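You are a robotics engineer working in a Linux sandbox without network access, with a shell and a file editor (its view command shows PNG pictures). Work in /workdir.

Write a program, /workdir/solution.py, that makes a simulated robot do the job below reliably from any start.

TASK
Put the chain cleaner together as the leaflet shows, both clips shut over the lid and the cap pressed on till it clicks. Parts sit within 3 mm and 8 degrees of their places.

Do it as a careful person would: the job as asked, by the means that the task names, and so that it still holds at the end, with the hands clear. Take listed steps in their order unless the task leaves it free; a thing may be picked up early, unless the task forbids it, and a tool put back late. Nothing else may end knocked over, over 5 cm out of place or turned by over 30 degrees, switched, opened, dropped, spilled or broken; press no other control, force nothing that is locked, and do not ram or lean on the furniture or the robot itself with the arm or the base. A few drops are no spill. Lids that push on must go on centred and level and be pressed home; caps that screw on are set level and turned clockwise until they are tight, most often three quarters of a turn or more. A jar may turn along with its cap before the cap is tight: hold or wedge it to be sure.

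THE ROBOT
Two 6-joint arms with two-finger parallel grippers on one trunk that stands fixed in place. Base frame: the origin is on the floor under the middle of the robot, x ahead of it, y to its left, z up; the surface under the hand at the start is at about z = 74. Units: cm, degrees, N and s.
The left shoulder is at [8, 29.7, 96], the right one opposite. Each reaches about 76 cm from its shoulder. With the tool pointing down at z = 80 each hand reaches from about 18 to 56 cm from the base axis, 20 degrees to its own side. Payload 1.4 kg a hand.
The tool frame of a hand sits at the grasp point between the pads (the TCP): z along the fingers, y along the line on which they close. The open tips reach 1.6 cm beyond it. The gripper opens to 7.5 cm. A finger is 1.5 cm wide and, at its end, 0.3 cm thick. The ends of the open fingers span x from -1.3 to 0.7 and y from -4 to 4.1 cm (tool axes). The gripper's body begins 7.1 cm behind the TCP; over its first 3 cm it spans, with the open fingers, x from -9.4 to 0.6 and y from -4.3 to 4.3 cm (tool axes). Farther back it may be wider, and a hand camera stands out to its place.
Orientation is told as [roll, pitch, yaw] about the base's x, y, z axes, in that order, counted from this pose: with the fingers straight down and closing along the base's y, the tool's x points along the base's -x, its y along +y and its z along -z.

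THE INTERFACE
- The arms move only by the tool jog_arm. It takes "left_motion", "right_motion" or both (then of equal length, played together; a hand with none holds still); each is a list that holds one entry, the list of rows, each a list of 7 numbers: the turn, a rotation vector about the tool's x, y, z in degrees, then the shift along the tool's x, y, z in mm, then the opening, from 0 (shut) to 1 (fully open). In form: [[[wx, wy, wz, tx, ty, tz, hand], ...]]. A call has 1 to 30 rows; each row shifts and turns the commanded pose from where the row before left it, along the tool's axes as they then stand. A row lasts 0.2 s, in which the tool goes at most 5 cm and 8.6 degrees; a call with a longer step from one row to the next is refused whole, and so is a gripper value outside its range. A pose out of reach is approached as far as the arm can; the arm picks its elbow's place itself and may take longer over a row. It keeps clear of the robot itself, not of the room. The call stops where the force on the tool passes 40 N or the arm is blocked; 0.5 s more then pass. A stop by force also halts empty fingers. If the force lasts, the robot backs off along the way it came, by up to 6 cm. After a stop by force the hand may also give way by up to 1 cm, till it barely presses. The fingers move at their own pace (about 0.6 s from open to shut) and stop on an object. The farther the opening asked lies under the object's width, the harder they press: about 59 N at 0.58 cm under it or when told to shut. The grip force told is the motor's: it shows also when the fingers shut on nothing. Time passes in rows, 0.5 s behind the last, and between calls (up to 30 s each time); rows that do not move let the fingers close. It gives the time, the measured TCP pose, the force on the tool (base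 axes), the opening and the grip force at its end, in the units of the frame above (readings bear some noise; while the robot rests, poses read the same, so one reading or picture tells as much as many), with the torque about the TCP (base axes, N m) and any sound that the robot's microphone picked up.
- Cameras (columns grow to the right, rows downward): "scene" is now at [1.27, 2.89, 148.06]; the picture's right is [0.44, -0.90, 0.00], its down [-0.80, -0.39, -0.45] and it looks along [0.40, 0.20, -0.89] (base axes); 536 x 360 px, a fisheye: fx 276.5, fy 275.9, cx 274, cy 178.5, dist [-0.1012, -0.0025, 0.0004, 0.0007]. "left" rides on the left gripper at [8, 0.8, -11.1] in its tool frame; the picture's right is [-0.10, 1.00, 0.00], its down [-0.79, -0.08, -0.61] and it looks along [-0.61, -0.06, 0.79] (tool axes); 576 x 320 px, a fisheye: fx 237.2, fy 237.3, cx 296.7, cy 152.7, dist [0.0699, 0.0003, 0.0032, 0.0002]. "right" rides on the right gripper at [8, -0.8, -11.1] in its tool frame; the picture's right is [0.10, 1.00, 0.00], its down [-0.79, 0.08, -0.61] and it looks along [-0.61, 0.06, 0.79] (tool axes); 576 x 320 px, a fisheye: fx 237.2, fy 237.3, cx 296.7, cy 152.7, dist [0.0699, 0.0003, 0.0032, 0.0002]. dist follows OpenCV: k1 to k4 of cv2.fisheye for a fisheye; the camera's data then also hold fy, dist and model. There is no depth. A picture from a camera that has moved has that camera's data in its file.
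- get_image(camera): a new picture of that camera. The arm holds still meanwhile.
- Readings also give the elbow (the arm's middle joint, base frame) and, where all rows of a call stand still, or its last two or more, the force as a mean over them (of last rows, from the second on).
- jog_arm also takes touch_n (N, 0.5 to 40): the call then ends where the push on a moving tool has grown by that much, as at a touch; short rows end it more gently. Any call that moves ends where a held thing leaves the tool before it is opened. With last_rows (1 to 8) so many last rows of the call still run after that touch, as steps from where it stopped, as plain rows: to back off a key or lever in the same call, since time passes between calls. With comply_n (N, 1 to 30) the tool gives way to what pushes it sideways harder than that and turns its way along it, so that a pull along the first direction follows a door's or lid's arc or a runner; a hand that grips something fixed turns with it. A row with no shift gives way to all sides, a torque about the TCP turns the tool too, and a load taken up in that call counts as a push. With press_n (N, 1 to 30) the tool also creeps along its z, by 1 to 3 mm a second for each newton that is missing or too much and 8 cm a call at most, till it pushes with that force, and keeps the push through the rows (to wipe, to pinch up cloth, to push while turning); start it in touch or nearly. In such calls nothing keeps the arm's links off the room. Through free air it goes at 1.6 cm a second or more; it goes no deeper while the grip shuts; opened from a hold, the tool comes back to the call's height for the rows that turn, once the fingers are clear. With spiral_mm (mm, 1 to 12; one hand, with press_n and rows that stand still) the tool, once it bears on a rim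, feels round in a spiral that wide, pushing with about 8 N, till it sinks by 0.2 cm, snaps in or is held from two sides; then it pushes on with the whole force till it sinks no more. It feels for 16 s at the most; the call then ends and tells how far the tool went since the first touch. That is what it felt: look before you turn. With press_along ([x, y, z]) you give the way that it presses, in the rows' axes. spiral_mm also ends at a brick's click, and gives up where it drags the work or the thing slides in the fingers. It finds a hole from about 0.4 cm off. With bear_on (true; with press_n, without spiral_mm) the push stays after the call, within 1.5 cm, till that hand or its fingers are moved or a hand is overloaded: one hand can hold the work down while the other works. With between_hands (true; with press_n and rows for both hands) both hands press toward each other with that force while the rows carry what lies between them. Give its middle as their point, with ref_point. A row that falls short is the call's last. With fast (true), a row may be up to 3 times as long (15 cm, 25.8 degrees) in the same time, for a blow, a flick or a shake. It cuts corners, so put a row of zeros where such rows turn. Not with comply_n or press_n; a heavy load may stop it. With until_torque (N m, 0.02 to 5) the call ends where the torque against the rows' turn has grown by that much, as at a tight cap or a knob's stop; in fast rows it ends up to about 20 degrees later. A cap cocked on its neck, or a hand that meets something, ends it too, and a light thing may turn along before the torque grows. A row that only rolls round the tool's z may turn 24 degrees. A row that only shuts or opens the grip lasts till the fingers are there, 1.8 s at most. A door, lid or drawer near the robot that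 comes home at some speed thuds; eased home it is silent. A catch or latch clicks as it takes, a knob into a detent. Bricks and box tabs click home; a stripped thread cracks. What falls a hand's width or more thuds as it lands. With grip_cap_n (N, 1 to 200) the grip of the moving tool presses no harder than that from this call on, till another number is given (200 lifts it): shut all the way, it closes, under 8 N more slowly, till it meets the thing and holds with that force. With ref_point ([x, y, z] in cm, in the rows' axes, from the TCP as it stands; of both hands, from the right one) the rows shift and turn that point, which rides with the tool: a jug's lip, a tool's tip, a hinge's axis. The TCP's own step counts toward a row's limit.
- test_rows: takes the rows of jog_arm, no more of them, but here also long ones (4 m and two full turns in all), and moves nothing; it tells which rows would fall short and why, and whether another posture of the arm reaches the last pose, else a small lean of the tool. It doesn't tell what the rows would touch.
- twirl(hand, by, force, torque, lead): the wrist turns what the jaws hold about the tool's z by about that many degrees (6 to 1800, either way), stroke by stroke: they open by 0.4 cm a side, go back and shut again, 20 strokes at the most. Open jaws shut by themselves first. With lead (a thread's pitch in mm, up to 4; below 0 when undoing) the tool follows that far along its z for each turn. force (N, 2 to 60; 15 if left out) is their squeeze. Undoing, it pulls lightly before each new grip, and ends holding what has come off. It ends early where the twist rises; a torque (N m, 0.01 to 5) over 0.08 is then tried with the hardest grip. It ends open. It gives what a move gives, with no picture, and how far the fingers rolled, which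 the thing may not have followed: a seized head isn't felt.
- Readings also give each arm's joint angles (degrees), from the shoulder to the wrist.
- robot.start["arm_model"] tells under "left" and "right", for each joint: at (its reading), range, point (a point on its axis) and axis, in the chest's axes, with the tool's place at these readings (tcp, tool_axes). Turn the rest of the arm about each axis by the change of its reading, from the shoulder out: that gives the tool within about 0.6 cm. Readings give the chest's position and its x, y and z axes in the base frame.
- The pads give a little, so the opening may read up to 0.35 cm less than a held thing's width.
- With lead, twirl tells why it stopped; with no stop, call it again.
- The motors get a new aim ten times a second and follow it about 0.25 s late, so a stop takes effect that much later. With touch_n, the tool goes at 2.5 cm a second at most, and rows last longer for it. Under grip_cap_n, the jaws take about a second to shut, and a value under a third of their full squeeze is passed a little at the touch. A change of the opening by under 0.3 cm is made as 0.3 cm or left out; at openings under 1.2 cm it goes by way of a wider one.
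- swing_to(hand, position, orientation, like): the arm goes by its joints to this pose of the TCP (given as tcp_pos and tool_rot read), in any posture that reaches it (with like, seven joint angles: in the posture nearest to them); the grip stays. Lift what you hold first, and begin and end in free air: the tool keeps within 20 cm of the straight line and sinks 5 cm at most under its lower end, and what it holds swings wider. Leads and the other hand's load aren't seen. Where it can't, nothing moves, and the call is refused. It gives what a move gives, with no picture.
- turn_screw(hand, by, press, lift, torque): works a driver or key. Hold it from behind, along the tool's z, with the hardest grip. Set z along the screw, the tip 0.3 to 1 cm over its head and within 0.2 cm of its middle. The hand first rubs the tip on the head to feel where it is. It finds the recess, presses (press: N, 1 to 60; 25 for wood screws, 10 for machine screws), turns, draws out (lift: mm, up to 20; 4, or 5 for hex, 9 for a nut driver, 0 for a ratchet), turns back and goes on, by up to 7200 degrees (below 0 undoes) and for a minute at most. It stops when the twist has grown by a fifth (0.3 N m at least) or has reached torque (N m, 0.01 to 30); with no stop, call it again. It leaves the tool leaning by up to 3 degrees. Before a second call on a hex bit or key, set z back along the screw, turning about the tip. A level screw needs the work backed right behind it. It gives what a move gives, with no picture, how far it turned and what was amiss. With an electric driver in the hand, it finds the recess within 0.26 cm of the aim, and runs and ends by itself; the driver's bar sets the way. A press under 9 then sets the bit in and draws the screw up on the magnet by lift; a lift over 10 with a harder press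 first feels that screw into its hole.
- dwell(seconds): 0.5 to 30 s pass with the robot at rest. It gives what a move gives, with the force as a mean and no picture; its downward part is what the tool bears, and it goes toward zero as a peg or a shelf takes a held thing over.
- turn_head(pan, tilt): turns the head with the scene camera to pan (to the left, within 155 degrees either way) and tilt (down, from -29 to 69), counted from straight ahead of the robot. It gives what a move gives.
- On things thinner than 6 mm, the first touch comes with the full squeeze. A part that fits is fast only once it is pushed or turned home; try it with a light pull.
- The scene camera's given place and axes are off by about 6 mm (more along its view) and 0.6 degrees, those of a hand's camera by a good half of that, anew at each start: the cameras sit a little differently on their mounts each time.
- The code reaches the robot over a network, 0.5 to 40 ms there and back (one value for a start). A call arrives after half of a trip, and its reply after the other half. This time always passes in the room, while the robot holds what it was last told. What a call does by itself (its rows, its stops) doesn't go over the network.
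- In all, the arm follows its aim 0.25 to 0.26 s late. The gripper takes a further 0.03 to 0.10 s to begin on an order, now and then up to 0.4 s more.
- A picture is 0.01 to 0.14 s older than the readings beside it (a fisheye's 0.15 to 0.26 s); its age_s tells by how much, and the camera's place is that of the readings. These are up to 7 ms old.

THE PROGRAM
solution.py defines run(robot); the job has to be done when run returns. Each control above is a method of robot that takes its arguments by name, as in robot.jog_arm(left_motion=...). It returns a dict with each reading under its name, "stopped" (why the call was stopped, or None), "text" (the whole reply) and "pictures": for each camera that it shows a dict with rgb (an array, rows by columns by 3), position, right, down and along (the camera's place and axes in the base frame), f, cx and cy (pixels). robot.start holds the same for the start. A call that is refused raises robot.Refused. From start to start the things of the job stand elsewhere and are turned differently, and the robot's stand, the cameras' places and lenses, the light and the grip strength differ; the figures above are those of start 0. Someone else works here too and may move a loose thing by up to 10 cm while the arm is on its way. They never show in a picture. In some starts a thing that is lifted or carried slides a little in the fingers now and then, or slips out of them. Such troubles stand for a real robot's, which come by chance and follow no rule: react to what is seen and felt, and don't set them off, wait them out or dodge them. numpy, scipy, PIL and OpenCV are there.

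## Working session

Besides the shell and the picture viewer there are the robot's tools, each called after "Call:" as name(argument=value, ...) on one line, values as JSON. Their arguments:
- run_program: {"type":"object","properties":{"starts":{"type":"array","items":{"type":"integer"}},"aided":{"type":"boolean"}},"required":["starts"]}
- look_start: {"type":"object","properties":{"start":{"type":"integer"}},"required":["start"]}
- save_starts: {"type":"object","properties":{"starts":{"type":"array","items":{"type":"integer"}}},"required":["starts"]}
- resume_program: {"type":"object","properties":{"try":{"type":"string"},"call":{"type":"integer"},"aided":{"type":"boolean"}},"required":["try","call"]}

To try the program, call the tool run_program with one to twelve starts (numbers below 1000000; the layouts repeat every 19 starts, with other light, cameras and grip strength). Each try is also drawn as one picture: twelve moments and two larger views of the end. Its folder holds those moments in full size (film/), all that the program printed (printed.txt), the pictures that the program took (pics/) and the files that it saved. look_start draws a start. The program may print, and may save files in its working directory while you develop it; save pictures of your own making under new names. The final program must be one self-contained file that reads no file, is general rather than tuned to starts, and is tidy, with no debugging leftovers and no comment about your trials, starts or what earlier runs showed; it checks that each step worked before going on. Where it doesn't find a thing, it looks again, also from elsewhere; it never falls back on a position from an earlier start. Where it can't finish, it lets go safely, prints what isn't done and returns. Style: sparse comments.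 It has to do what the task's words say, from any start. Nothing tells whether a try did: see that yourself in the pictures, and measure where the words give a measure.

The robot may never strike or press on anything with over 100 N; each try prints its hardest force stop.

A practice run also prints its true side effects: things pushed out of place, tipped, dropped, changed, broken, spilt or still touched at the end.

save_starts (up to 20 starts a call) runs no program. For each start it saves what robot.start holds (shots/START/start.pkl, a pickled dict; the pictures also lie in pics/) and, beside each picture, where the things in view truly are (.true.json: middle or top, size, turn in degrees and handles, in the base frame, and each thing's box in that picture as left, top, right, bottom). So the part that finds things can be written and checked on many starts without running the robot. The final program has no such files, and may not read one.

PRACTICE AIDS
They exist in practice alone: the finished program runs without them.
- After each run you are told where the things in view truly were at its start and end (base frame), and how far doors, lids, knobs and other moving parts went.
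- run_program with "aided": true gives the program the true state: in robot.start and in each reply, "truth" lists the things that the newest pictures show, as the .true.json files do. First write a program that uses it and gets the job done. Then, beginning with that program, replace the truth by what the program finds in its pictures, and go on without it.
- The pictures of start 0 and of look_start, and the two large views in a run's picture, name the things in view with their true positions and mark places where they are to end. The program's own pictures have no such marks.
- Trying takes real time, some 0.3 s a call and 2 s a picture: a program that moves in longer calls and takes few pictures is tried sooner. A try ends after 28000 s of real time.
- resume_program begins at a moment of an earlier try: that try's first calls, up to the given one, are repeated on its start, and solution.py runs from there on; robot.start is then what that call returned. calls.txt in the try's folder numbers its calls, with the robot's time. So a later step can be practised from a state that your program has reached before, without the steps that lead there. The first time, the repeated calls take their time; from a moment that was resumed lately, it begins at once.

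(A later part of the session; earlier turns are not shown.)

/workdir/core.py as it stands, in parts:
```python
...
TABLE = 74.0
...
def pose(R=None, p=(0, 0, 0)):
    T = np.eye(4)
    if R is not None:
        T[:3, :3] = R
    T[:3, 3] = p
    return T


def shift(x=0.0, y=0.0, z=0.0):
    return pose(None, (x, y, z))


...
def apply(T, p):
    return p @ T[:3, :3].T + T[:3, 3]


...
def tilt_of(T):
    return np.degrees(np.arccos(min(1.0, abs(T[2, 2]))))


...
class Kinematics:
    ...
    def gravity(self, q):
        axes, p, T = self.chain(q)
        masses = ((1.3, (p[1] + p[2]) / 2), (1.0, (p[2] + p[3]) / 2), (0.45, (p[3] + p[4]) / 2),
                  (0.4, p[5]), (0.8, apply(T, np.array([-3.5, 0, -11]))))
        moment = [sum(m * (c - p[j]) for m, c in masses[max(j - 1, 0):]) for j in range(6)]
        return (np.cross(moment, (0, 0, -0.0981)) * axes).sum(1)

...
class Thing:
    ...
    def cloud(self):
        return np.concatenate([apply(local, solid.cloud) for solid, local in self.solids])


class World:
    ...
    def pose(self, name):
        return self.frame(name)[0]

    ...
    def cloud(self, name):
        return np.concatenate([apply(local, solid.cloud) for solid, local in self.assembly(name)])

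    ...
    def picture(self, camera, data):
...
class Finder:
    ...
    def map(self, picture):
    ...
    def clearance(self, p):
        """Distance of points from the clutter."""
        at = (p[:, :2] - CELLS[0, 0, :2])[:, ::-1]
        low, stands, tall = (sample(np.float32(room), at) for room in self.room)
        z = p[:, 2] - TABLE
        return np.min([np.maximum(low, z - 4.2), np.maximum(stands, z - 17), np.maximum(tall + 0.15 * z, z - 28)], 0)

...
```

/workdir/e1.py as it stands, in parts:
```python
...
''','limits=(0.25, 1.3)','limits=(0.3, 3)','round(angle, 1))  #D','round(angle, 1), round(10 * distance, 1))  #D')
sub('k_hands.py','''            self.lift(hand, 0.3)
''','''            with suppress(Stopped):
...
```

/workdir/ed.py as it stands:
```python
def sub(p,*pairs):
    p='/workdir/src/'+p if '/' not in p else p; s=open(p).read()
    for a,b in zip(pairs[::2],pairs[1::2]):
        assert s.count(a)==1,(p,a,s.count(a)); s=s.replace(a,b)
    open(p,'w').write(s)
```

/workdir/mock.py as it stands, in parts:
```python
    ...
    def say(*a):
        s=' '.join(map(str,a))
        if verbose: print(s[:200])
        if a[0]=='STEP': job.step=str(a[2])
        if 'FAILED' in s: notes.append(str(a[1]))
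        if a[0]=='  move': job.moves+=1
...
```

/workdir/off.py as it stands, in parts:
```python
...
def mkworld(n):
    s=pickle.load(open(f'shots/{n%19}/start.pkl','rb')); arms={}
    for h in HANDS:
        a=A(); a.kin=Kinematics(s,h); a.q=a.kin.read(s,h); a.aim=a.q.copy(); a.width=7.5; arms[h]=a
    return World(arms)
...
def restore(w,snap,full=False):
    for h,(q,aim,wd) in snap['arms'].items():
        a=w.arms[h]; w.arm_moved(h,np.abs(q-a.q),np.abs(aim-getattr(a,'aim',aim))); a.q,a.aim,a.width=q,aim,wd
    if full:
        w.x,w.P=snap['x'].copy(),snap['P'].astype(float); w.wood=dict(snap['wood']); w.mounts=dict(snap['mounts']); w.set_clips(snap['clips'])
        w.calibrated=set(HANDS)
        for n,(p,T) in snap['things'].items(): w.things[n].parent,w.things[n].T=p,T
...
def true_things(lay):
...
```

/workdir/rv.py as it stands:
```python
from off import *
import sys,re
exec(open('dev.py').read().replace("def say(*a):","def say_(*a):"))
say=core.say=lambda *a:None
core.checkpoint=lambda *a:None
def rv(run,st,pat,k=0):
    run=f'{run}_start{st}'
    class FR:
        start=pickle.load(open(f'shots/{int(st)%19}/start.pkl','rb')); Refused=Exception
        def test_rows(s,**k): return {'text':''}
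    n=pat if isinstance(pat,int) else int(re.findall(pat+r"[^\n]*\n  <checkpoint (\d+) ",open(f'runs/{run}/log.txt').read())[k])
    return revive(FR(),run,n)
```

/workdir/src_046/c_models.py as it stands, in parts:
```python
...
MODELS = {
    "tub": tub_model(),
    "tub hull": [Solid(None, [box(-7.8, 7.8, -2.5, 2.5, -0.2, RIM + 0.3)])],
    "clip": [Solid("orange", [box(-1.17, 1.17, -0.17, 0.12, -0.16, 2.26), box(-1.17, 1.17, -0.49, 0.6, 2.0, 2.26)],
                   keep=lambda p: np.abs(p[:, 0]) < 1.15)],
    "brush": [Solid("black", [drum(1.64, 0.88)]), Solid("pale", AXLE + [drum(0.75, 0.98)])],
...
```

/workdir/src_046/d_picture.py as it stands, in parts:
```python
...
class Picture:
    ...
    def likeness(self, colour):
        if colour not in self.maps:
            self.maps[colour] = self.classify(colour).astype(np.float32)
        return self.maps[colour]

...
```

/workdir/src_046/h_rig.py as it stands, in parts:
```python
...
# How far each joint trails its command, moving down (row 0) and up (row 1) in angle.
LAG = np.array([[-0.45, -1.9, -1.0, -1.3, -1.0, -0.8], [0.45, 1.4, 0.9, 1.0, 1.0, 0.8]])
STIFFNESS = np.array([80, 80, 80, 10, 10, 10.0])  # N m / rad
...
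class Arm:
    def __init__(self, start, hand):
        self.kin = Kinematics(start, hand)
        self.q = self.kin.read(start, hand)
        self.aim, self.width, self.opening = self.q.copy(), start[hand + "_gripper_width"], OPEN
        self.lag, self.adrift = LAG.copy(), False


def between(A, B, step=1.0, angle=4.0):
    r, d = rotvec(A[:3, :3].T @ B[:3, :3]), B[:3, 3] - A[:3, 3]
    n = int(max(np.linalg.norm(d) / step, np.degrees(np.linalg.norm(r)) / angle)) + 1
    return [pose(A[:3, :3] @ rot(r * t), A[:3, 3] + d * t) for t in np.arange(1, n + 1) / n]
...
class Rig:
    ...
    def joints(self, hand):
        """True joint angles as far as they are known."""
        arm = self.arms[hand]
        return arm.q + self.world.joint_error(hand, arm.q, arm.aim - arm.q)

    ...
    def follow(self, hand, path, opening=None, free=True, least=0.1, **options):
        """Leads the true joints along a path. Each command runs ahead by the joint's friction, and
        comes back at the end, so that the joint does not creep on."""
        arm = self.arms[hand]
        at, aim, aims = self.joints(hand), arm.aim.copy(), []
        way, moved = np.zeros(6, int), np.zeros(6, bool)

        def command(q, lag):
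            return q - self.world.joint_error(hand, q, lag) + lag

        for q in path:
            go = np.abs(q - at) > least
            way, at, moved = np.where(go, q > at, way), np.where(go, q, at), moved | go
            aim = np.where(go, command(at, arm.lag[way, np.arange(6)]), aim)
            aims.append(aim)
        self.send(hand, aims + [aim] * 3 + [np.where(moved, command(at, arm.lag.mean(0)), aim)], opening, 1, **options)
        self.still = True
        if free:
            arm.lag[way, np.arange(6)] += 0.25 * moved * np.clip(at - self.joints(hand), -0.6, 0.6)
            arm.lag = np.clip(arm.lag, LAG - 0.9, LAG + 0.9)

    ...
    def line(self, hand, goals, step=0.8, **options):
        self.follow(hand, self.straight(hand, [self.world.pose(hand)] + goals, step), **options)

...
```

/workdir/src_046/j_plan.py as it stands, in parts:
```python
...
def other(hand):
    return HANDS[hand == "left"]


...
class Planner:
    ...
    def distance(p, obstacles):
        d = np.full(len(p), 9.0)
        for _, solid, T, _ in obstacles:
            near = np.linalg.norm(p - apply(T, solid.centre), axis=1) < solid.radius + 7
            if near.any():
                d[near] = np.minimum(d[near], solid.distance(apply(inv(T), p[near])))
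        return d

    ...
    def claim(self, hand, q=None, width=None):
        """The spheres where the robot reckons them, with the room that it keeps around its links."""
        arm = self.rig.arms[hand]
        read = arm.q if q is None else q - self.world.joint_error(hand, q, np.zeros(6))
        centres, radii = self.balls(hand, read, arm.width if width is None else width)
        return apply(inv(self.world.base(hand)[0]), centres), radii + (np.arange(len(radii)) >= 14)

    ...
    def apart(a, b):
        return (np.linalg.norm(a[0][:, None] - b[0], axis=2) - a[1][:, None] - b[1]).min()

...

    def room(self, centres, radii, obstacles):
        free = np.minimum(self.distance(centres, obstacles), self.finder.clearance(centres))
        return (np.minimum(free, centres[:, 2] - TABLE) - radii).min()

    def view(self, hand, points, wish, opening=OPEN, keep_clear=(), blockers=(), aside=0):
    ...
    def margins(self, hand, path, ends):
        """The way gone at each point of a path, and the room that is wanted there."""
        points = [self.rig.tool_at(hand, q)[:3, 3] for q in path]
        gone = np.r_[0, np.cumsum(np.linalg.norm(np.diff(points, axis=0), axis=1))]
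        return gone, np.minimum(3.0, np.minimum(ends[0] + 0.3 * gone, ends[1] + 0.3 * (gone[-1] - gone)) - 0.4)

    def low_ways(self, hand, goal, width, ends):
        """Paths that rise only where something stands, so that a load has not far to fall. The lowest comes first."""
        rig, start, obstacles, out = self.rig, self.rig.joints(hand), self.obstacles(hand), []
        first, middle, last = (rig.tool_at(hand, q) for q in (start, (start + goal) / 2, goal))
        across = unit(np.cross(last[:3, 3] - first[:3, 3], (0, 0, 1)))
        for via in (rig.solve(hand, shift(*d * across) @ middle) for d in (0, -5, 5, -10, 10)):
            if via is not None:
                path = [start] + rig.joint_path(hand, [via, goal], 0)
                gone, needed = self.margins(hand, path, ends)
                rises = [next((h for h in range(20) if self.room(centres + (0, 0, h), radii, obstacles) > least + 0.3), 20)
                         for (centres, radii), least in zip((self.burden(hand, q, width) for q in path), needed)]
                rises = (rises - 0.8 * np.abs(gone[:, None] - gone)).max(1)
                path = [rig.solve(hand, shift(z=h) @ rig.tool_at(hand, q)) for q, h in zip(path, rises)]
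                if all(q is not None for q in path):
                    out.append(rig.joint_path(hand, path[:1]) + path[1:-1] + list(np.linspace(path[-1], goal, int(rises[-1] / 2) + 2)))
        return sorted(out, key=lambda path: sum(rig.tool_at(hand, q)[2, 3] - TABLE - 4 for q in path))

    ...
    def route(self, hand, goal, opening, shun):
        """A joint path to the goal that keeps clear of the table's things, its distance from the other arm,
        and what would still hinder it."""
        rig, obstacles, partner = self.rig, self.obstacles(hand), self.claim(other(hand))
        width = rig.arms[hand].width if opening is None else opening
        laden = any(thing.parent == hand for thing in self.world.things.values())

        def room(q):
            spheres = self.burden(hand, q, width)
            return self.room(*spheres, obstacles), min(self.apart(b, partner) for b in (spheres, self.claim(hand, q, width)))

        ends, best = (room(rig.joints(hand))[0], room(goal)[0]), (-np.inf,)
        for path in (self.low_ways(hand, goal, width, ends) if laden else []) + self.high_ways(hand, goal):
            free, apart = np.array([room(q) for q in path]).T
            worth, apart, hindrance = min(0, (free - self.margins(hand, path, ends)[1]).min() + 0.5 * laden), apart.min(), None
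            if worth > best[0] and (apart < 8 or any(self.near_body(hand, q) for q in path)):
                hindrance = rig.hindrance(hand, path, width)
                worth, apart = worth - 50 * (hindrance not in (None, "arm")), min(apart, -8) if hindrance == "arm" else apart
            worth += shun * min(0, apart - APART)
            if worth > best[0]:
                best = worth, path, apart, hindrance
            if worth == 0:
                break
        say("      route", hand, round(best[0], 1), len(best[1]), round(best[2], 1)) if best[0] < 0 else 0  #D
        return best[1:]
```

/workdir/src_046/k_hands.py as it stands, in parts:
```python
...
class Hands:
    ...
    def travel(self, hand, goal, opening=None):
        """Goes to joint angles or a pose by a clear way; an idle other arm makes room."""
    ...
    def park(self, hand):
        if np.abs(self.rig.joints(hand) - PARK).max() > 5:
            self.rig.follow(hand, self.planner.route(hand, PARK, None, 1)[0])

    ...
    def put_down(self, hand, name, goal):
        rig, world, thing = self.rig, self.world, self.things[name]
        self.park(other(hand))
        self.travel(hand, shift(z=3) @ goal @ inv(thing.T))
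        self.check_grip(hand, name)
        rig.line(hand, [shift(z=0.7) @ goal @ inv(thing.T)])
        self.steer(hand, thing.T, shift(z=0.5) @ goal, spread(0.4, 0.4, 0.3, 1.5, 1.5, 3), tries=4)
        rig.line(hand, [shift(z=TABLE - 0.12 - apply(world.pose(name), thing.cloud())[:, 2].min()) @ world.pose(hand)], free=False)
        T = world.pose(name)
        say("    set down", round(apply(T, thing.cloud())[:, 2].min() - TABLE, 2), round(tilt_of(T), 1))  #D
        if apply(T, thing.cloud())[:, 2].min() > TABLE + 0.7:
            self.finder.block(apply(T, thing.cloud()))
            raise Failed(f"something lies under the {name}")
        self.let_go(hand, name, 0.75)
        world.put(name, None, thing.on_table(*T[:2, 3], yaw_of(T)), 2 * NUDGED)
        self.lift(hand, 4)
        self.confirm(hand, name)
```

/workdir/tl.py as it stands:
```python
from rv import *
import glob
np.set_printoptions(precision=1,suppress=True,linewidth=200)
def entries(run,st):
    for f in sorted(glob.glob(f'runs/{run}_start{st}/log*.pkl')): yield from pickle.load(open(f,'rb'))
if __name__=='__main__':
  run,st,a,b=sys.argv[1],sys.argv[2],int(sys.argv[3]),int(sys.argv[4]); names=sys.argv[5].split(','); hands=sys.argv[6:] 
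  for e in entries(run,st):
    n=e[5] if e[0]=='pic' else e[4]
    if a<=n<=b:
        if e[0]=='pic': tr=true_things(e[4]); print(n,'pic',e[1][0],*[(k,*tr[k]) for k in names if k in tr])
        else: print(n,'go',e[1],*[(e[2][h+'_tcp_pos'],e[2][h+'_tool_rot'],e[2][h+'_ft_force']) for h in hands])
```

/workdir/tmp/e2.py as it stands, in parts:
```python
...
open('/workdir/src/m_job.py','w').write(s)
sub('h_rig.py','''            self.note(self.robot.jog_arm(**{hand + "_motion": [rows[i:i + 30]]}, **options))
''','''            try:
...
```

```bash
cd /workdir && export OMP_NUM_THREADS=1 OPENBLAS_NUM_THREADS=1; python3 - <<'E'
from ed import sub
sub('h_rig.py',
"LAG = np.array([[-0.45, -1.9, -1.0, -1.3, -1.0, -0.8], [0.45, 1.4, 0.9, 1.0, 1.0, 0.8]])",
"LAG = np.array([[-0.45, -1.8, -1.15, -1.1, -1.0, -0.8], [0.45, 1.4, 0.8, 1.05, 1.0, 0.8]])",
"""        self.lag, self.adrift = LAG.copy(), False
""","""        self.lag, self.adrift = LAG.copy(), False

    def lag_at(self, q):
        \"\"\"The shoulder's friction grows with the weight that it bears.\"\"\"
        return self.lag * (1, 0.31 + 0.081 * abs(self.kin.gravity(q)[1]), 1, 1, 1, 1)
""",
"command(at, arm.lag[way, np.arange(6)])","command(at, arm.lag_at(at)[way, np.arange(6)])",
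"command(at, arm.lag.mean(0))","command(at, arm.lag_at(at).mean(0))")
sub('k_hands.py',
"""        rig.line(hand, [shift(z=TABLE - 0.12 - apply(world.pose(name), thing.cloud())[:, 2].min()) @ world.pose(hand)], free=False)
        T = world.pose(name)
        say("    set down", round(apply(T, thing.cloud())[:, 2].min() - TABLE, 2), round(tilt_of(T), 1))  #D
        if apply(T, thing.cloud())[:, 2].min() > TABLE + 0.7:
""","""        for beyond in (0.12, 0.4, 0.8):
            rig.line(hand, [shift(z=-height() - beyond) @ world.pose(hand)], free=False)
            if height() < 0.3:
                break
        T = world.pose(name)
        say("    set down", round(height(), 2), round(tilt_of(T), 1), beyond)  #D
        if height() > 0.7:
""",
"""        rig, world, thing = self.rig, self.world, self.things[name]
        self.park(other(hand))
        self.travel(hand, shift(z=3) @ goal""","""        rig, world, thing = self.rig, self.world, self.things[name]

        def height():
            return apply(world.pose(name), thing.cloud())[:, 2].min() - TABLE

        self.park(other(hand))
        self.travel(hand, shift(z=3) @ goal""")
sub('j_plan.py',
"""    def room(self, centres, radii, obstacles):
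        free = np.minimum(self.distance(centres, obstacles), self.finder.clearance(centres))
        return (np.minimum(free, centres[:, 2] - TABLE) - radii).min()
""","""    def rooms(self, centres, radii, obstacles):
        \"\"\"How far some spheres are from the things, from the clutter and from the table.\"\"\"
        return ([self.distance(centres, obstacles), self.finder.clearance(centres), centres[:, 2] - TABLE] - radii).min(1)

    def room(self, centres, radii, obstacles):
        return self.rooms(centres, radii, obstacles).min()
""",
"""        gone = np.r_[0, np.cumsum(np.linalg.norm(np.diff(points, axis=0), axis=1))]
""","""        gone = np.r_[0, np.cumsum(np.linalg.norm(np.diff(points, axis=0), axis=1))][:, None]
""",
"""if self.room(centres + (0, 0, h), radii, obstacles) > least + 0.3), 20)""","""if all(self.rooms(centres + (0, 0, h), radii, obstacles) > least + 0.3)), 20)""",
"np.abs(gone[:, None] - gone)","np.abs(gone - gone.T)",
"""            return self.room(*spheres, obstacles), min(self.apart(b, partner) for b in (spheres, self.claim(hand, q, width)))

        ends, best = (room(rig.joints(hand))[0], room(goal)[0]), (-np.inf,)
""","""            return self.rooms(*spheres, obstacles), min(self.apart(b, partner) for b in (spheres, self.claim(hand, q, width)))

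        ends, best = (room(rig.joints(hand))[0], room(goal)[0]), (-np.inf,)
""",
"""            free, apart = np.array([room(q) for q in path]).T
""","""            free, apart = map(np.array, zip(*map(room, path)))
""")
E
./build.sh; cat mock.py | head -80; cat show.py | head -30; cat raw.py
```

```text
"""Planning-only mock: teleporting arms, perfect sight, random arrangements on recorded maps."""
from rv import *
import glob,time,traceback,types
np.set_printoptions(precision=1,suppress=True,linewidth=200)
core.report=lambda *a:None
RUNS=[d[5:].split('_start') for d in sorted(glob.glob('runs/04[35-9]_start*')) if glob.glob(d+'/check.pkl')][:24]
def make(seed,verbose=False):
    rng=np.random.default_rng(seed); run,st=RUNS[seed%len(RUNS)]
    job=rv(run,int(st),r"STEP fit \('magnet"); w,rig,P=job.world,job.rig,job.planner; job.finder.build()
    job.notes=notes=[]; job.base=(run,st); job.low=[9,None]; job.step=''
    def say(*a):
        s=' '.join(map(str,a))
        if verbose: print(s[:200])
        if a[0]=='STEP': job.step=str(a[2])
        if 'FAILED' in s: notes.append(str(a[1]))
        if a[0]=='  move': job.moves+=1
    core.say=say; job.moves=0
    for n in w.things: w.things[n].T=w.things[n].parent=None; w.things[n].last=None
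    def free(n,T,gap=2.0):
        p=apply(T,w.cloud(n)); r=min(np.linalg.norm(T[:2,3]-rig.arms[h].kin.foot) for h in HANDS)
        return job.finder.clearance(p*(1,1,0)).min()>gap and P.distance(p,P.obstacles(n)).min()>gap and 16<r<(58 if n=='tub' else 67) and p[:,0].min()>20
    for n in ['tub','lid','handle']+[n for n in w.things if n not in('tub','lid','handle')]:
        while True:
            T=w.things[n].on_table(rng.uniform(24,75),rng.uniform(*((2,34) if n=='tub' else (-18,48))),rng.uniform(0,360))
            if free(n,T): w.put(n,None,T,np.zeros(6)); break
    truth={}
    def follow(hand,path,opening=None,free=True,least=.1,**o):
        arm=rig.arms[hand]
        if opening is not None: arm.opening=arm.width=opening
        for q in path[::2]:
            c,r=P.balls(hand,q,arm.width); at=(c[:,:2]-CELLS[0,0,:2])[:,::-1]; z=c[:,2]-TABLE
            d=(np.maximum(sample(np.float32(job.finder.room[2]),at)+.15*z,z-28)-r).min()
            if d<job.low[0]: job.low=[round(float(d),1),job.step]
        q=path[-1]+rng.normal(0,.03,6)
        for _ in range(3): arm.q=arm.aim=q-w.joint_error(hand,arm.q if _ else q,np.zeros(6))
    def grip(hand,opening,force=None):
        rig.arms[hand].opening=opening; rig.arms[hand].width=opening or job.pick.width; rig.heard+='snap'*(force==15)
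    def hindrance(hand,path,opening):
        b=P.claim(other(hand)); return 'arm' if min(P.apart(P.claim(hand,q,opening),b) for q in path)<1 else None
    def bear(*a): rig.heard+='snap'
    rig.follow,rig.grip,rig.hindrance,rig.bear_down=follow,grip,hindrance,bear
    rig.reset_command=rig.turn_head=lambda *a:None
    take=job.take
    def take2(n,pick): job.pick=pick; take(n,pick)
    def see(hand,*names): job.picture=w.latest[hand]; return {n:True for n in names if w.things[n].T is not None}
    lose=job.lose
    def lose2(n): truth[n]=w.pose(n); lose(n)
    def search(*names):
        for n in names:
            if n in job.unknown(): w.put(n,None,shift(*rng.normal(0,.2,2))@truth[n]@turn(z=rng.normal(0,1.5)),np.zeros(6))
    def engage(n): job.approach(n); rig.line('left',[job.holding(n,0,0,-.3)])
    job.take,job.see,job.lose,job.search,job.engage,job.prepare=take2,see,lose2,search,engage,(lambda:None)
    attempt=job.attempt; when=rng.integers(0,25); count=[0]; job.shoved=''
    def attempt2(step,*a,**k):
        count[0]+=1
        if count[0]==when:
            for _ in range(50):
                T=shift(*apply(turn(z=rng.uniform(0,360)),np.array([rng.uniform(4,10),0,0])))@w.pose('tub')@turn(z=rng.uniform(-20,20))
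                if free('tub',T,.5): w.put('tub',None,T,np.zeros(6)); job.shoved=f'shoved before {a} to {T[:2,3]} {yaw_of(T):.0f}'; break
        return attempt(step,*a,**k)
    job.attempt=attempt2
    return job
def one(seed,verbose=False):
    t=time.time(); job=make(seed,verbose)
    try: left,reason=job.assemble(); job.attempt(job.withdraw,tries=3)
    except Exception: left,reason=['?'],traceback.format_exc()[-400:]
    print(seed,job.base,'OK' if not left else f'BAD {left[0]}: {reason}',dict(Counter(job.notes)),'moves',job.moves,'tall',job.low,job.shoved,round(time.time()-t),flush=True)
    return job
if __name__=='__main__':
    if sys.argv[1]=='-v': one(int(sys.argv[2]),True)
    else:
        for seed in eval(sys.argv[1]): one(seed)
from off import *
# show.py run start names scale calls...
run,n,names,sc=sys.argv[1],int(sys.argv[2]),sys.argv[3].split(','),float(sys.argv[4]); want=list(map(int,sys.argv[5:])); w=mkworld(n); ims=[]
names=[x.replace('_',' ') for x in names]; raw='raw' in names
for e in load(run,n):
    if e[0]=='pic' and e[5] in want:
        restore(w,e[6] if len(e)>6 else e[3],True); pic=w.picture(e[1],e[2]); cam=w.camera(pic)[0]; B=w.bodies()
        im=cv2.resize((255*(e[2]['rgb'][...,::-1]/255.)**0.7).astype(np.uint8),None,fx=sc,fy=sc,interpolation=cv2.INTER_CUBIC)
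        for k,b in enumerate(B):
            if b[0] in names and b[1].colour and not raw:
                p,o,ol=w.visible(pic,cam,B,k)
                for u,l in zip((pic.project(apply(inv(cam)@b[2],p))+.5)*sc-.5,ol): cv2.circle(im,(int(round(u[0])),int(round(u[1]))),1 if sc>3 else 0,(0,255,0) if l else (0,200,255),-1)
        pad=int(([x[1:] for x in names if x[0]=='+']+[22])[0])
        if w.known(names[0]):
            U=pic.project(apply(inv(cam)@w.pose(names[0]),w.things[names[0]].cloud() if names[0] in w.things else box(-1,1,-2,2,0,1.6)))
            a=(np.maximum(U.min(0)-pad,0)*sc).astype(int); b=((U.max(0)+pad)*sc).astype(int); im=im[a[1]:b[1],a[0]:b[0]]
        if im.size==0: continue
        if e[1]!='scene': im=cv2.rotate(im,cv2.ROTATE_180)
        im=np.ascontiguousarray(im); cv2.putText(im,str(e[5]),(2,12),0,.45,(0,0,255),1); ims.append(im)
H=max(i.shape[0] for i in ims); rows=[[]]
for i in ims:
    if sum(j.shape[1] for j in rows[-1])+i.shape[1]>1400 and rows[-1]: rows.append([])
    rows[-1].append(i)
rows=[np.hstack([np.pad(i,((0,max(j.shape[0] for j in r)-i.shape[0]+2),(0,2),(0,0))) for i in r]) for r in rows]; W=max(r.shape[1] for r in rows)
cv2.imwrite('tmp/s.png',np.vstack([np.pad(r,((0,0),(0,W-r.shape[1]),(0,0))) for r in rows]))
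from off import *
# raw.py run start scale calls... : whole pictures
run,n,sc=sys.argv[1],int(sys.argv[2]),float(sys.argv[3]); want=list(map(int,sys.argv[4:])); ims=[]
for e in load(run,n):
    if e[0]=='pic' and e[5] in want:
        im=cv2.resize((255*(e[2]['rgb'][...,::-1]/255.)**0.8).astype(np.uint8),(int(576*sc),int(320*sc)),interpolation=cv2.INTER_CUBIC)
        if e[1]!='scene': im=cv2.rotate(im,cv2.ROTATE_180)
        im=np.ascontiguousarray(im); cv2.putText(im,f'{e[5]} {e[1]}',(2,12),0,.45,(0,0,255),1); ims.append(im)
k=max(1,int(1400/ims[0].shape[1]))
while len(ims)%k and len(ims)>k: ims.append(ims[0]*0)
cv2.imwrite('tmp/s.png',np.vstack([np.hstack(ims[i:i+k]) for i in range(0,len(ims),k)]))
```

```bash
cd /workdir && export OMP_NUM_THREADS=1 OPENBLAS_NUM_THREADS=1; (python3 mock.py '[0,1,2,16]' > tmp/m2.txt 2>&1 &) ; cat > t88.py <<'E'
from tl import *
for run,st,a in (('037',37,445),('046',104,505)):
    out=[]
    for e in entries(run,st):
        if e[0]=='pic' and e[5]>a and e[1]!='scene':
            tr=true_things(e[4])
            if 'lid' in tr: out.append((e[5],e[1][0],round(float(np.linalg.norm(tr['lid'][0]-e[2]['position']))))); last=tr
    print(run,st,last['lid'],last.get('tub'),out[:30])
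E
python3 t88.py; cat off.py
```

```text
037 37 (array([34.3,  5.9, 75.9]), -40.0, 153) (array([34.4, 18.1, 76.4]), -21.0, 0) [(449, 'l', 22), (463, 'l', 18), (465, 'l', 24), (469, 'l', 27), (471, 'l', 27), (473, 'l', 24), (476, 'l', 39), (492, 'l', 16), (494, 'l', 25), (501, 'r', 36), (504, 'l', 25), (508, 'l', 36), (510, 'r', 39), (512, 'r', 46), (514, 'l', 19), (520, 'l', 26), (527, 'l', 39), (529, 'r', 29), (531, 'r', 39), (534, 'l', 24), (538, 'l', 36), (540, 'l', 25), (542, 'r', 49), (560, 'l', 16), (562, 'l', 25), (569, 'r', 34), (575, 'l', 44), (577, 'r', 36), (580, 'l', 36), (598, 'l', 16)]
046 104 (array([32. , -3.4, 75.8]), -123.0, 180) (array([27.1,  6.5, 76.4]), -126.0, 0) [(506, 'l', 16), (512, 'l', 18), (514, 'l', 16), (516, 'l', 23), (518, 'l', 18), (532, 'l', 16), (536, 'r', 37), (550, 'r', 30), (557, 'l', 51), (559, 'l', 46), (561, 'r', 31), (583, 'l', 16), (586, 'r', 37), (588, 'l', 52), (593, 'r', 31), (595, 'l', 43), (598, 'r', 37), (600, 'l', 41), (603, 'r', 33), (605, 'r', 32), (607, 'r', 34), (609, 'l', 45), (611, 'r', 39), (613, 'l', 44), (615, 'r', 42), (617, 'r', 17), (619, 'l', 50), (621, 'r', 40), (624, 'l', 18), (626, 'l', 17)]
import time,pickle,sys,importlib
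from core import *
import core
np.set_printoptions(precision=2,suppress=True,linewidth=190)
class A: pass
def mkworld(n):
    s=pickle.load(open(f'shots/{n%19}/start.pkl','rb')); arms={}
    for h in HANDS:
        a=A(); a.kin=Kinematics(s,h); a.q=a.kin.read(s,h); a.aim=a.q.copy(); a.width=7.5; arms[h]=a
    return World(arms)
def replay(run,n,w):
    for e in pickle.load(open(f'runs/{run}_start{n}/log.pkl','rb')):
        if e[0]=='go':
            a=w.arms[e[1]]; q=a.kin.read(e[3],e[1]); u=a.kin.inverse(e[2])
            if u is None or np.abs(u-q).max()>4: u=q
            w.arm_moved(e[1],np.abs(q-a.q),np.abs(u-a.aim)); a.q,a.aim=q,u; a.width=e[3][e[1]+'_gripper_width']
        elif e[0]=='pic': yield w.picture(e[1],e[2]),e[4]
TR={'cleaner tub':'tub','round magnet':'magnet','sponge':'sponge','brush':'brush','paddle':'paddle','cleaner lid':'lid','black handle':'handle','filler':'cap'}
def truth(lay):
    out={};b=0
    for t in lay:
        for k,v in TR.items():
            if k in t['name']:
                if v=='brush': b+=1; v=f'brush {b}'
                T=shift(*t['centre'][:2],74+REST.get(KINDS[v],0))@turn(z=t['yaw'])
                out[v]=T@shift(y=1.1) if v=='tub' else T
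    return out
LAY=pickle.load(open('lay.pkl','rb'))
def draw(w,pic,names,sc=4,pad=8,gam=0.7,rot180=True):
    cam=w.camera(pic)[0]; B=w.bodies(); im=cv2.resize((255*(pic.rgb[...,::-1]/255.).clip(0,1)**gam).astype(np.uint8),None,fx=sc,fy=sc,interpolation=cv2.INTER_CUBIC); U=[]
    for k,b in enumerate(B):
        if b[0] in names and b[1].colour:
            p,o,ol=w.visible(pic,cam,B,k); uv=pic.project(apply(inv(cam)@b[2],p)); U.append(uv)
            for u,l in zip((uv+.5)*sc-.5,ol): cv2.circle(im,(int(round(u[0])),int(round(u[1]))),1 if sc>3 else 0,(0,255,0) if l else (0,200,255),-1)
    U=np.concatenate(U) if U else []
    if len(U) and pad is not None:
        a=(np.maximum(U.min(0)-pad,0).astype(int)*sc).astype(int); b=((U.max(0)+pad).astype(int)*sc).astype(int); im=im[a[1]:b[1],a[0]:b[0]]
    elif pad is not None: return im[:0]
    return cv2.rotate(im,cv2.ROTATE_180) if rot180 and pic.camera!='scene' else im
from geo import sheet

def restore(w,snap,full=False):
    for h,(q,aim,wd) in snap['arms'].items():
        a=w.arms[h]; w.arm_moved(h,np.abs(q-a.q),np.abs(aim-getattr(a,'aim',aim))); a.q,a.aim,a.width=q,aim,wd
    if full:
        w.x,w.P=snap['x'].copy(),snap['P'].astype(float); w.wood=dict(snap['wood']); w.mounts=dict(snap['mounts']); w.set_clips(snap['clips'])
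        w.calibrated=set(HANDS)
        for n,(p,T) in snap['things'].items(): w.things[n].parent,w.things[n].T=p,T
def load(run,n):
    import glob
    return [e for f in sorted(glob.glob(f'runs/{run}_start{n}/log*.pkl')) for e in pickle.load(open(f,'rb'))]
def pics(run,n,w,full=False):
    for e in load(run,n):
        if e[0]=='pic':
            restore(w,e[3],full); yield w.picture(e[1],e[2]),e[4],e[5]
def survey(n):
    return [e for e in pickle.load(open(f"runs/{'006' if n<10 else '007'}_start{n}/log.pkl",'rb')) if e[0]=='pic']
core.say=lambda *a:None
class FakeRobot:
    def __init__(s,n): s.start=pickle.load(open(f'shots/{n%19}/start.pkl','rb'))

def true_things(lay):
    out = {}; b = 0
    for t in lay or []:
        for k, v in TR.items():
            if k in t['name']:
                if v == 'brush': b += 1; v = f'brush {b}'
                out[v] = (np.array(t['centre']), t['yaw'], t.get('tilt', 0))
    return out
```

```bash
cd /workdir && export OMP_NUM_THREADS=1 OPENBLAS_NUM_THREADS=1; cat > t88.py <<'E'
from tl import *
for run,st,a in (('037',37,435),('046',104,490)):
    last=None
    for e in entries(run,st):
        if e[0]=='pic' and e[5]>a and e[1]!='scene':
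            tr=true_things(e[4])
            if 'lid' in tr:
                s=str((tr['lid'],tr.get('tub',last and last[1])))
                if not last or s!=last[0]: print(run,e[5],s)
                last=(s,tr.get('tub',last and last[1]))
E
python3 t88.py; python3 raw.py 037 37 0.8 449 463 465 469 492 514; cp tmp/s.png tmp/s1.png; python3 raw.py 046 104 0.8 506 512 514 516 518 532
```

```text
037 437 ((array([60.3,  1.8, 75.8]), -72.0, 0), (array([34.4, 18.1, 76.4]), -21.0, 0))
037 442 ((array([60.3,  1.7, 75.9]), -72.0, 0), (array([34.4, 18.1, 76.4]), -21.0, 0))
037 444 ((array([59.8,  1.9, 77.7]), -72.0, 2), (array([34.4, 18.1, 76.4]), -21.0, 0))
037 449 ((array([32.3, 13. , 78.5]), -43.0, 31), (array([34.4, 18.1, 76.4]), -21.0, 0))
037 1062 ((array([32.9, 12.6, 78.3]), -40.0, 28), (array([34.4, 18.1, 76.4]), -21.0, 0))
037 1426 ((array([34.3,  5.9, 75.9]), -40.0, 153), (array([34.4, 18.1, 76.4]), -21.0, 0))
046 492 ((array([35. , -1.4, 75.8]), 0.0, 0), (array([26.8,  6.5, 76.4]), -123.0, 0))
046 504 ((array([35. , -1.4, 75.9]), 0.0, 0), (array([26.8,  6.5, 76.4]), -123.0, 0))
046 506 ((array([35. , -1.4, 78.7]), 0.0, 1), (array([26.8,  6.5, 76.4]), -123.0, 0))
046 512 ((array([30.8, -0.5, 78.7]), -89.0, 26), (array([26.8,  6.5, 76.4]), -123.0, 0))
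046 630 ((array([30.3, -0.3, 79. ]), -85.0, 26), (array([26.6,  6.6, 76.4]), -125.0, 0))
046 635 ((array([30.6, -0.2, 78.8]), -87.0, 24), (array([26.6,  6.6, 76.4]), -125.0, 0))
046 637 ((array([30.7, -0.3, 78.7]), -87.0, 24), (array([26.7,  6.6, 76.4]), -125.0, 0))
046 657 ((array([31.1, -2.8, 75.9]), -123.0, 177), (array([27.1,  6.5, 76.4]), -126.0, 0))
046 662 ((array([31.2, -2.8, 75.9]), -123.0, 180), (array([27.1,  6.5, 76.4]), -126.0, 0))
046 672 ((array([31.2, -2.8, 75.8]), -124.0, 180), (array([27.1,  6.5, 76.4]), -126.0, 0))
046 687 ((array([31.6, -3.1, 75.8]), -123.0, 180), (array([27.1,  6.5, 76.4]), -126.0, 0))
046 705 ((array([32. , -3.4, 75.8]), -123.0, 180), (array([27.1,  6.5, 76.4]), -126.0, 0))
```

View /workdir/tmp/s1.png

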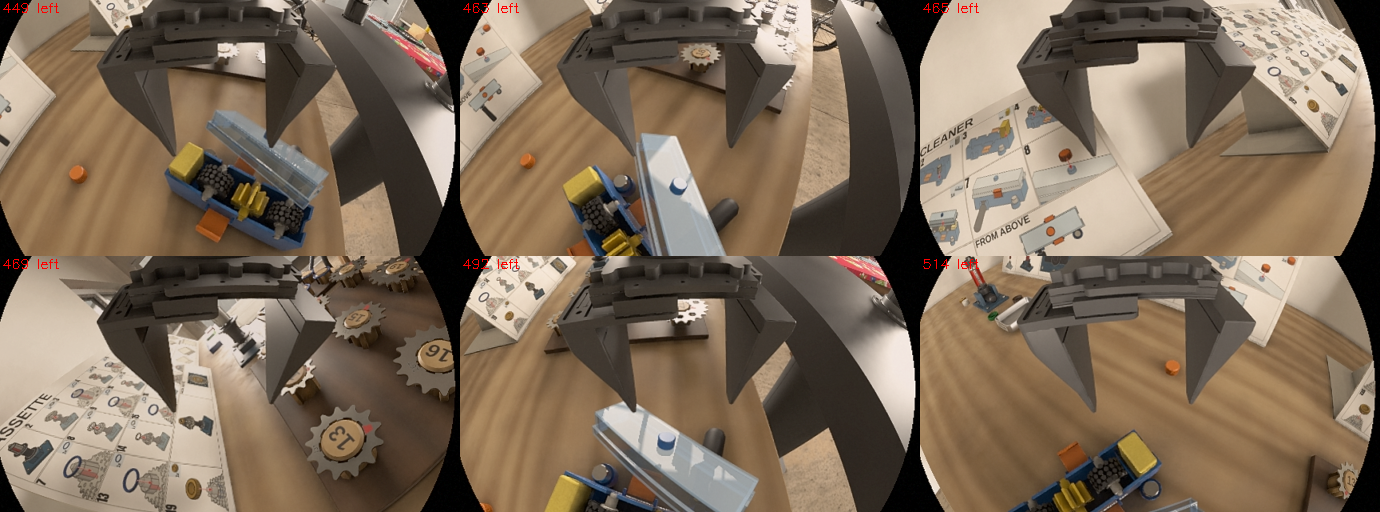

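View /workdir/tmp/s.png

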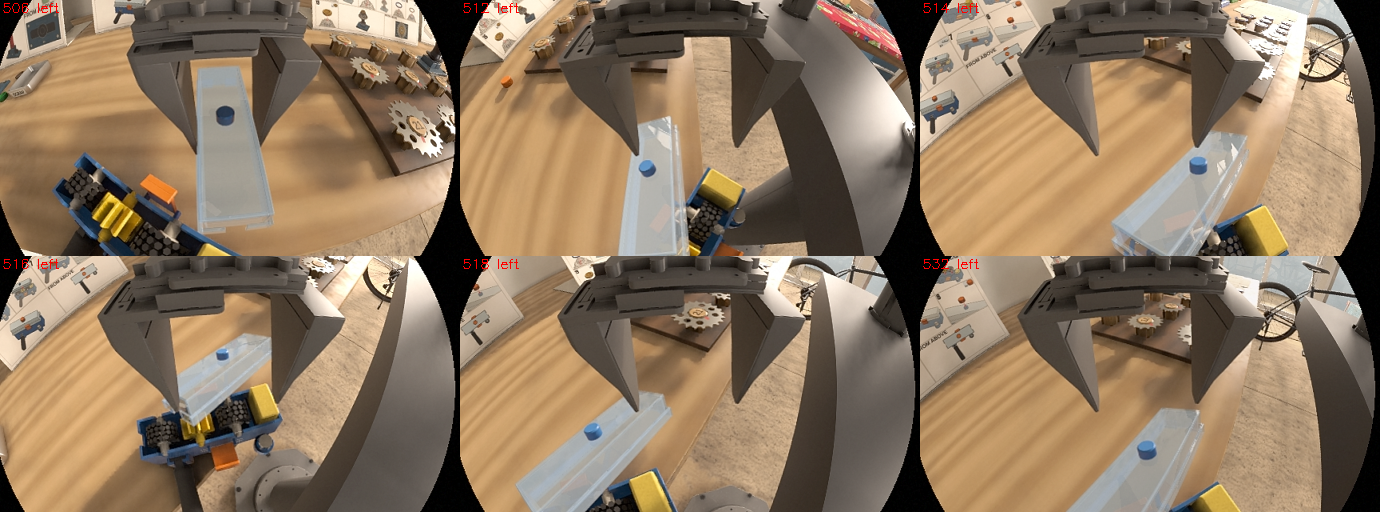

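```bash
cd /workdir && export OMP_NUM_THREADS=1 OPENBLAS_NUM_THREADS=1; grep -n '"lid"' -A3 src/c_models.py; grep -n "def likeness" -B2 -A32 src/d_picture.py | cut -c1-170; sed -n '/^class Solid/,$p' src/b_shapes.py | head -40; cat > t89.py <<'E'
from tl import *
ims=[]
for run,st,ns in (('037',37,(449,463,492,514,520,534)),('046',104,(512,514,516,518,532,583))):
    w=mkworld(st)
    for e in entries(run,st):
        if e[0]=='pic' and e[5] in ns:
            restore(w,e[3],True); p=w.picture(e[1],e[2]); ims.append(cv2.resize(cv2.rotate(np.uint8(255*p.likeness(MODELS['lid'][0].colour)),cv2.ROTATE_180),None,fx=.6,fy=.6))
        if (e[5] if e[0]=='pic' else e[4])>max(ns): break
cv2.imwrite('tmp/s.png',np.vstack([np.hstack(ims[i:i+3]) for i in range(0,12,3)]))
E
python3 t89.py; cat tmp/m2.txt
```

```text
58:    "lid": [Solid("clear", [box(-7.8, 7.8, s * 0.7, s * 2.48, 0, 1.08) for s in (-1, 1)] + [box(-7.5, 7.5, -2.19, 2.19, 0.9, 2.81)]),
59-            Solid("blue", [lathe([(0.65, 2.8), (0.65, 3.66)])])],
60-    "finger+": finger_model(1),
61-    "finger-": finger_model(-1),
61-        return inside & (np.linalg.norm(uv - self.middle, axis=-1) < 255)
62-
63:    def likeness(self, colour):
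64-        if colour not in self.maps:
65-            self.maps[colour] = self.classify(colour).astype(np.float32)
66-        return self.maps[colour]
67-
68-    def classify(self, colour):
69-        red, blue, light = self.red, self.blue, self.light
70-        cool = blue - red
71-
72-        def over(value, limit, soft):
73-            return sigmoid((value - limit) / soft)
74-
75-        if colour == "blue":
76-            return over(cool, 0.85, 0.1)
77-        if colour == "clear":
78-            return over(cool, 0.42, 0.06) * over(-cool, -1.5, 0.1) * over(light, -0.45, 0.1)
79-        if colour == "yellow":
80-            return over(-blue - 1.5 * red, 0.2, 0.04) * over(-red - 0.05 * blue, -0.08, 0.025) * over(-blue, 0.03, 0.03)
81-        if colour == "orange":
82-            return over(red, 0.17, 0.03) * over(-blue, -0.1, 0.05)
83-        if colour == "paint":
84-            return np.maximum(over(cool, 0.62, 0.03) * over(-light, 0.2, 0.03), over(red, 0.45, 0.03))
85-        if colour == "wood":
86-            return over(-np.abs(red + 0.6 * blue), -0.1, 0.02) * over(-np.abs(blue), -0.2, 0.03) * over(light, -0.9, 0.1)
87-        if colour == "table":
88-            red, blue = (cv2.GaussianBlur(m, (0, 0), 1.2) for m in (red, blue))
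89-            return over(-np.abs(red + 0.3 * blue), -0.045, 0.008) * over(-np.abs(blue + 0.02), -0.09, 0.01)
90-        if colour in SHINY:
91-            near = [cv2.medianBlur(np.uint8(np.clip(128 + 100 * m, 0, 255)), 31) / 100 - 1.28 for m in (cool, light)]
92-            if colour == "steel":
93-                return over(cool - np.minimum(near[0], 0.08), 0.13, 0.03) * over(-cool, -0.95, 0.08) * over(light, -0.8, 0.1)
94-            return over(near[1] - light, 0.1, 0.04) * over(-np.abs(cool + 0.15), -0.28, 0.04) * over(light, -1.2, 0.1)
95-        neutral = over(cool, 0.13, 0.05) * over(-cool, -0.9, 0.08)
class Solid:
    """A union of convex pieces of one colour, with points along its edges."""

    def __init__(self, colour, pieces, keep=None, step=0.17):
        self.colour, self.corners = colour, np.concatenate(pieces)
        planes, edges = [], []
        for v in pieces:
            hull = ConvexHull(v)
            eq = hull.equations
            face = (np.abs(eq[:, None] - eq[None]).max(2) < 1e-5).argmax(1)
            planes.append(eq[np.unique(face)])
            for i, k in np.ndindex(hull.neighbors.shape):
                j = hull.neighbors[i, k]
                if i < j and face[i] != face[j]:
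                    a, b = v[np.delete(hull.simplices[i], k)]
                    n = max(1, round(np.linalg.norm(b - a) / step))
                    along = a + (np.arange(n)[:, None] + 0.5) / n * (b - a)
                    edges.append(np.c_[along, np.tile(np.r_[unit(b - a), eq[i, :3], eq[j, :3]], (n, 1))])
        self.planes = np.concatenate(planes)
        self.starts = np.cumsum([0] + [len(p) for p in planes[:-1]])
        self.centre = (self.corners.min(0) + self.corners.max(0)) / 2
        self.radius = np.linalg.norm(self.corners - self.centre, axis=1).max()
        edges = np.concatenate(edges)
        mix = np.linspace(0, 1, 7)[:, None, None, None]
        cloud = np.concatenate([self.corners, edges[:, :3]] + [(mix * v + (1 - mix) * v[:, None]).reshape(-1, 3) for v in pieces])
        self.cloud = cloud[np.unique(np.rint(cloud / (0.3 + 0.05 * self.radius)), axis=0, return_index=True)[1]]
        p, _, n1, n2 = np.split(edges, 4, 1)
        real = np.ones(len(p), bool) if keep is None else keep(p)
        for a, b in ((n1, n2), (n2, n1)):
            real &= self.distance(p + 0.01 * unit(b - a * (a * b).sum(1, keepdims=True)) - 0.002 * a) > 0
        self.points, self.tangents, self.n1, self.n2 = np.split(edges[real], 4, 1)

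    def distance(self, p):
        return np.maximum.reduceat(p @ self.planes[:, :3].T + self.planes[:, 3], self.starts, 1).min(1)

    def hit(self, eye, rays):
        """How far along each ray the solid begins, in lengths of that ray."""
        out = np.full(len(rays), np.inf)
        near = np.linalg.norm(np.cross(unit(rays), self.centre - eye), axis=1) < self.radius
        if near.any():
```

View /workdir/tmp/s.png

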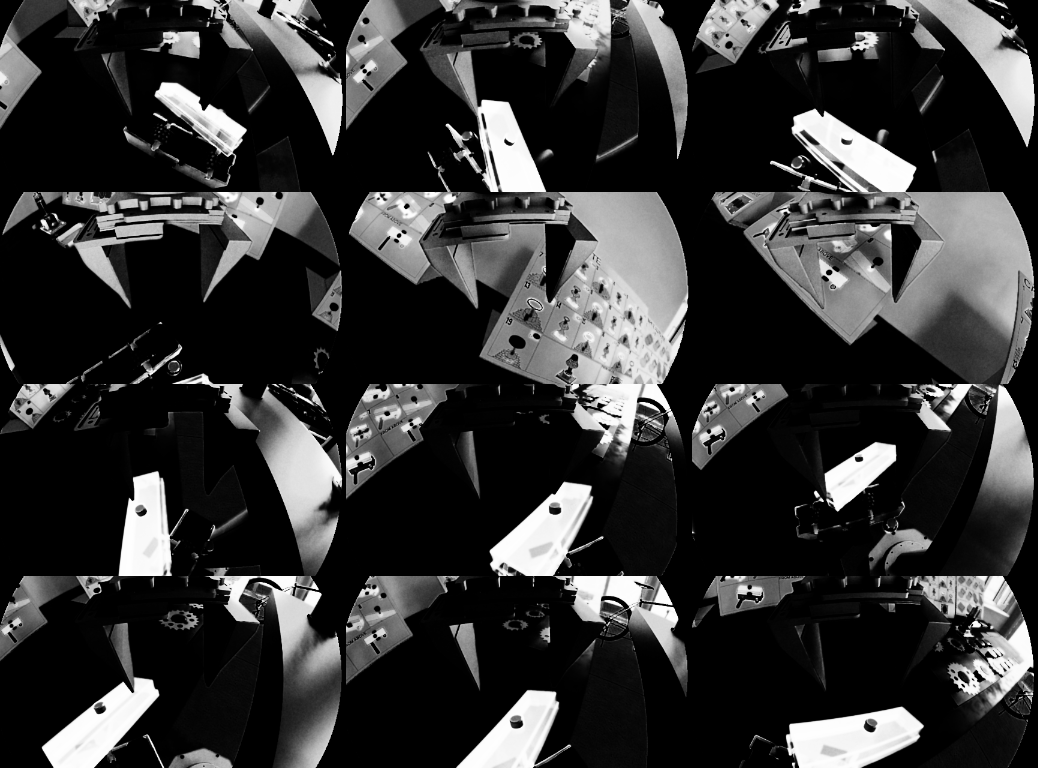

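```bash
cd /workdir && export OMP_NUM_THREADS=1 OPENBLAS_NUM_THREADS=1; sed -n 1,100p src/a_base.py | grep -v '^$' | head -90; grep -n "def project" -A10 src/d_picture.py;  grep -n "^def sample" -A8 src/*.py; python3 -c "import scipy; print(scipy.__version__)"; cat tmp/m2.txt
```

```text
"""Assembles the chain cleaner.
Models of the parts are fitted to edges in the pictures. One Kalman filter holds the
places of the parts together with the errors of the arms and cameras. The left hand
does the work; the right one watches from the side and fetches what lies on its side.
Lengths are in cm, angles in degrees unless a name says otherwise.
"""
from collections import Counter
from contextlib import suppress
from itertools import islice
import cv2
import numpy as np
from scipy import ndimage, special
from scipy.spatial import ConvexHull
from scipy.spatial.transform import Rotation
TABLE = 74.0
HANDS = ("left", "right")
DOWN = np.diag([-1.0, 1.0, -1.0])
class Failed(Exception):
    """A step did not work."""
class Moved(Failed):
    """A thing is no longer where it was."""
def unit(v):
    return v / (np.linalg.norm(v, axis=-1, keepdims=True) + 1e-12)
def rot(rotvec):
    return cv2.Rodrigues(np.asarray(rotvec, float))[0]
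def rotvec(R):
    return Rotation.from_matrix(R).as_rotvec()
def pose(R=None, p=(0, 0, 0)):
    T = np.eye(4)
    if R is not None:
        T[:3, :3] = R
    T[:3, 3] = p
    return T
def shift(x=0.0, y=0.0, z=0.0):
    return pose(None, (x, y, z))
def turn(x=0.0, y=0.0, z=0.0):
    return pose(rot(np.radians([x, y, z])))
def inv(T):
    return pose(T[:3, :3].T, -T[:3, :3].T @ T[:3, 3])
def apply(T, p):
    return p @ T[:3, :3].T + T[:3, 3]
def twist(v):
    return pose(rot(v[3:]), v[:3])
def adjoint(T):
    R, (x, y, z) = T[:3, :3], T[:3, 3]
    A = np.zeros((6, 6))
    A[:3, :3] = A[3:, 3:] = R
    A[:3, 3:] = np.array([[0, -z, y], [z, 0, -x], [-y, x, 0]]) @ R
    return A
def yaw_of(T):
    return np.degrees(np.arctan2(-T[0, 1], T[1, 1]))
def tilt_of(T):
    return np.degrees(np.arccos(min(1.0, abs(T[2, 2]))))
def wrap(angle, period=360.0):
    return (angle + period / 2) % period - period / 2
def sigmoid(x):
    return 1 / (1 + np.exp(-np.clip(x, -30, 30)))
def sample(image, uv):
    uv = np.asarray(uv, np.float32)
    flat = uv.reshape(-1, 2)
    flat = np.pad(flat, ((0, 256 - len(flat) % 256), (0, 0))).reshape(-1, 256, 2)
    out = cv2.remap(image, flat, None, cv2.INTER_LINEAR, borderMode=cv2.BORDER_REPLICATE)
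    return out.reshape(-1, *image.shape[2:])[:uv.size // 2].reshape(uv.shape[:-1] + image.shape[2:])
41:    def project(self, p, lens=None):
42-        lens = self.lens if lens is None else lens
43-        r = np.hypot(p[..., 0], p[..., 1]) + 1e-9
44-        t = np.arctan2(r, p[..., 2])
45-        return p[..., :2] * (t * self.stretch(t, lens) / r)[..., None] * self.focal + self.middle + lens[2:]
46-
47-    def stretch(self, t, lens):
48-        k, u = self.dist, t * t
49-        return 1 + lens[0] + u * (k[0] + lens[1] + u * (k[1] + u * (k[2] + u * k[3])))
50-
51-    def ray(self, uv):
src/a_base.py:95:def sample(image, uv):
src/a_base.py-96-    uv = np.asarray(uv, np.float32)
src/a_base.py-97-    flat = uv.reshape(-1, 2)
src/a_base.py-98-    flat = np.pad(flat, ((0, 256 - len(flat) % 256), (0, 0))).reshape(-1, 256, 2)
src/a_base.py-99-    out = cv2.remap(image, flat, None, cv2.INTER_LINEAR, borderMode=cv2.BORDER_REPLICATE)
src/a_base.py-100-    return out.reshape(-1, *image.shape[2:])[:uv.size // 2].reshape(uv.shape[:-1] + image.shape[2:])
1.16.1
0 ('043', '79') OK {} moves 4 tall [7.3, "('magnet',)"] shoved before (1,) to [32.2 14.3] -31 44
```

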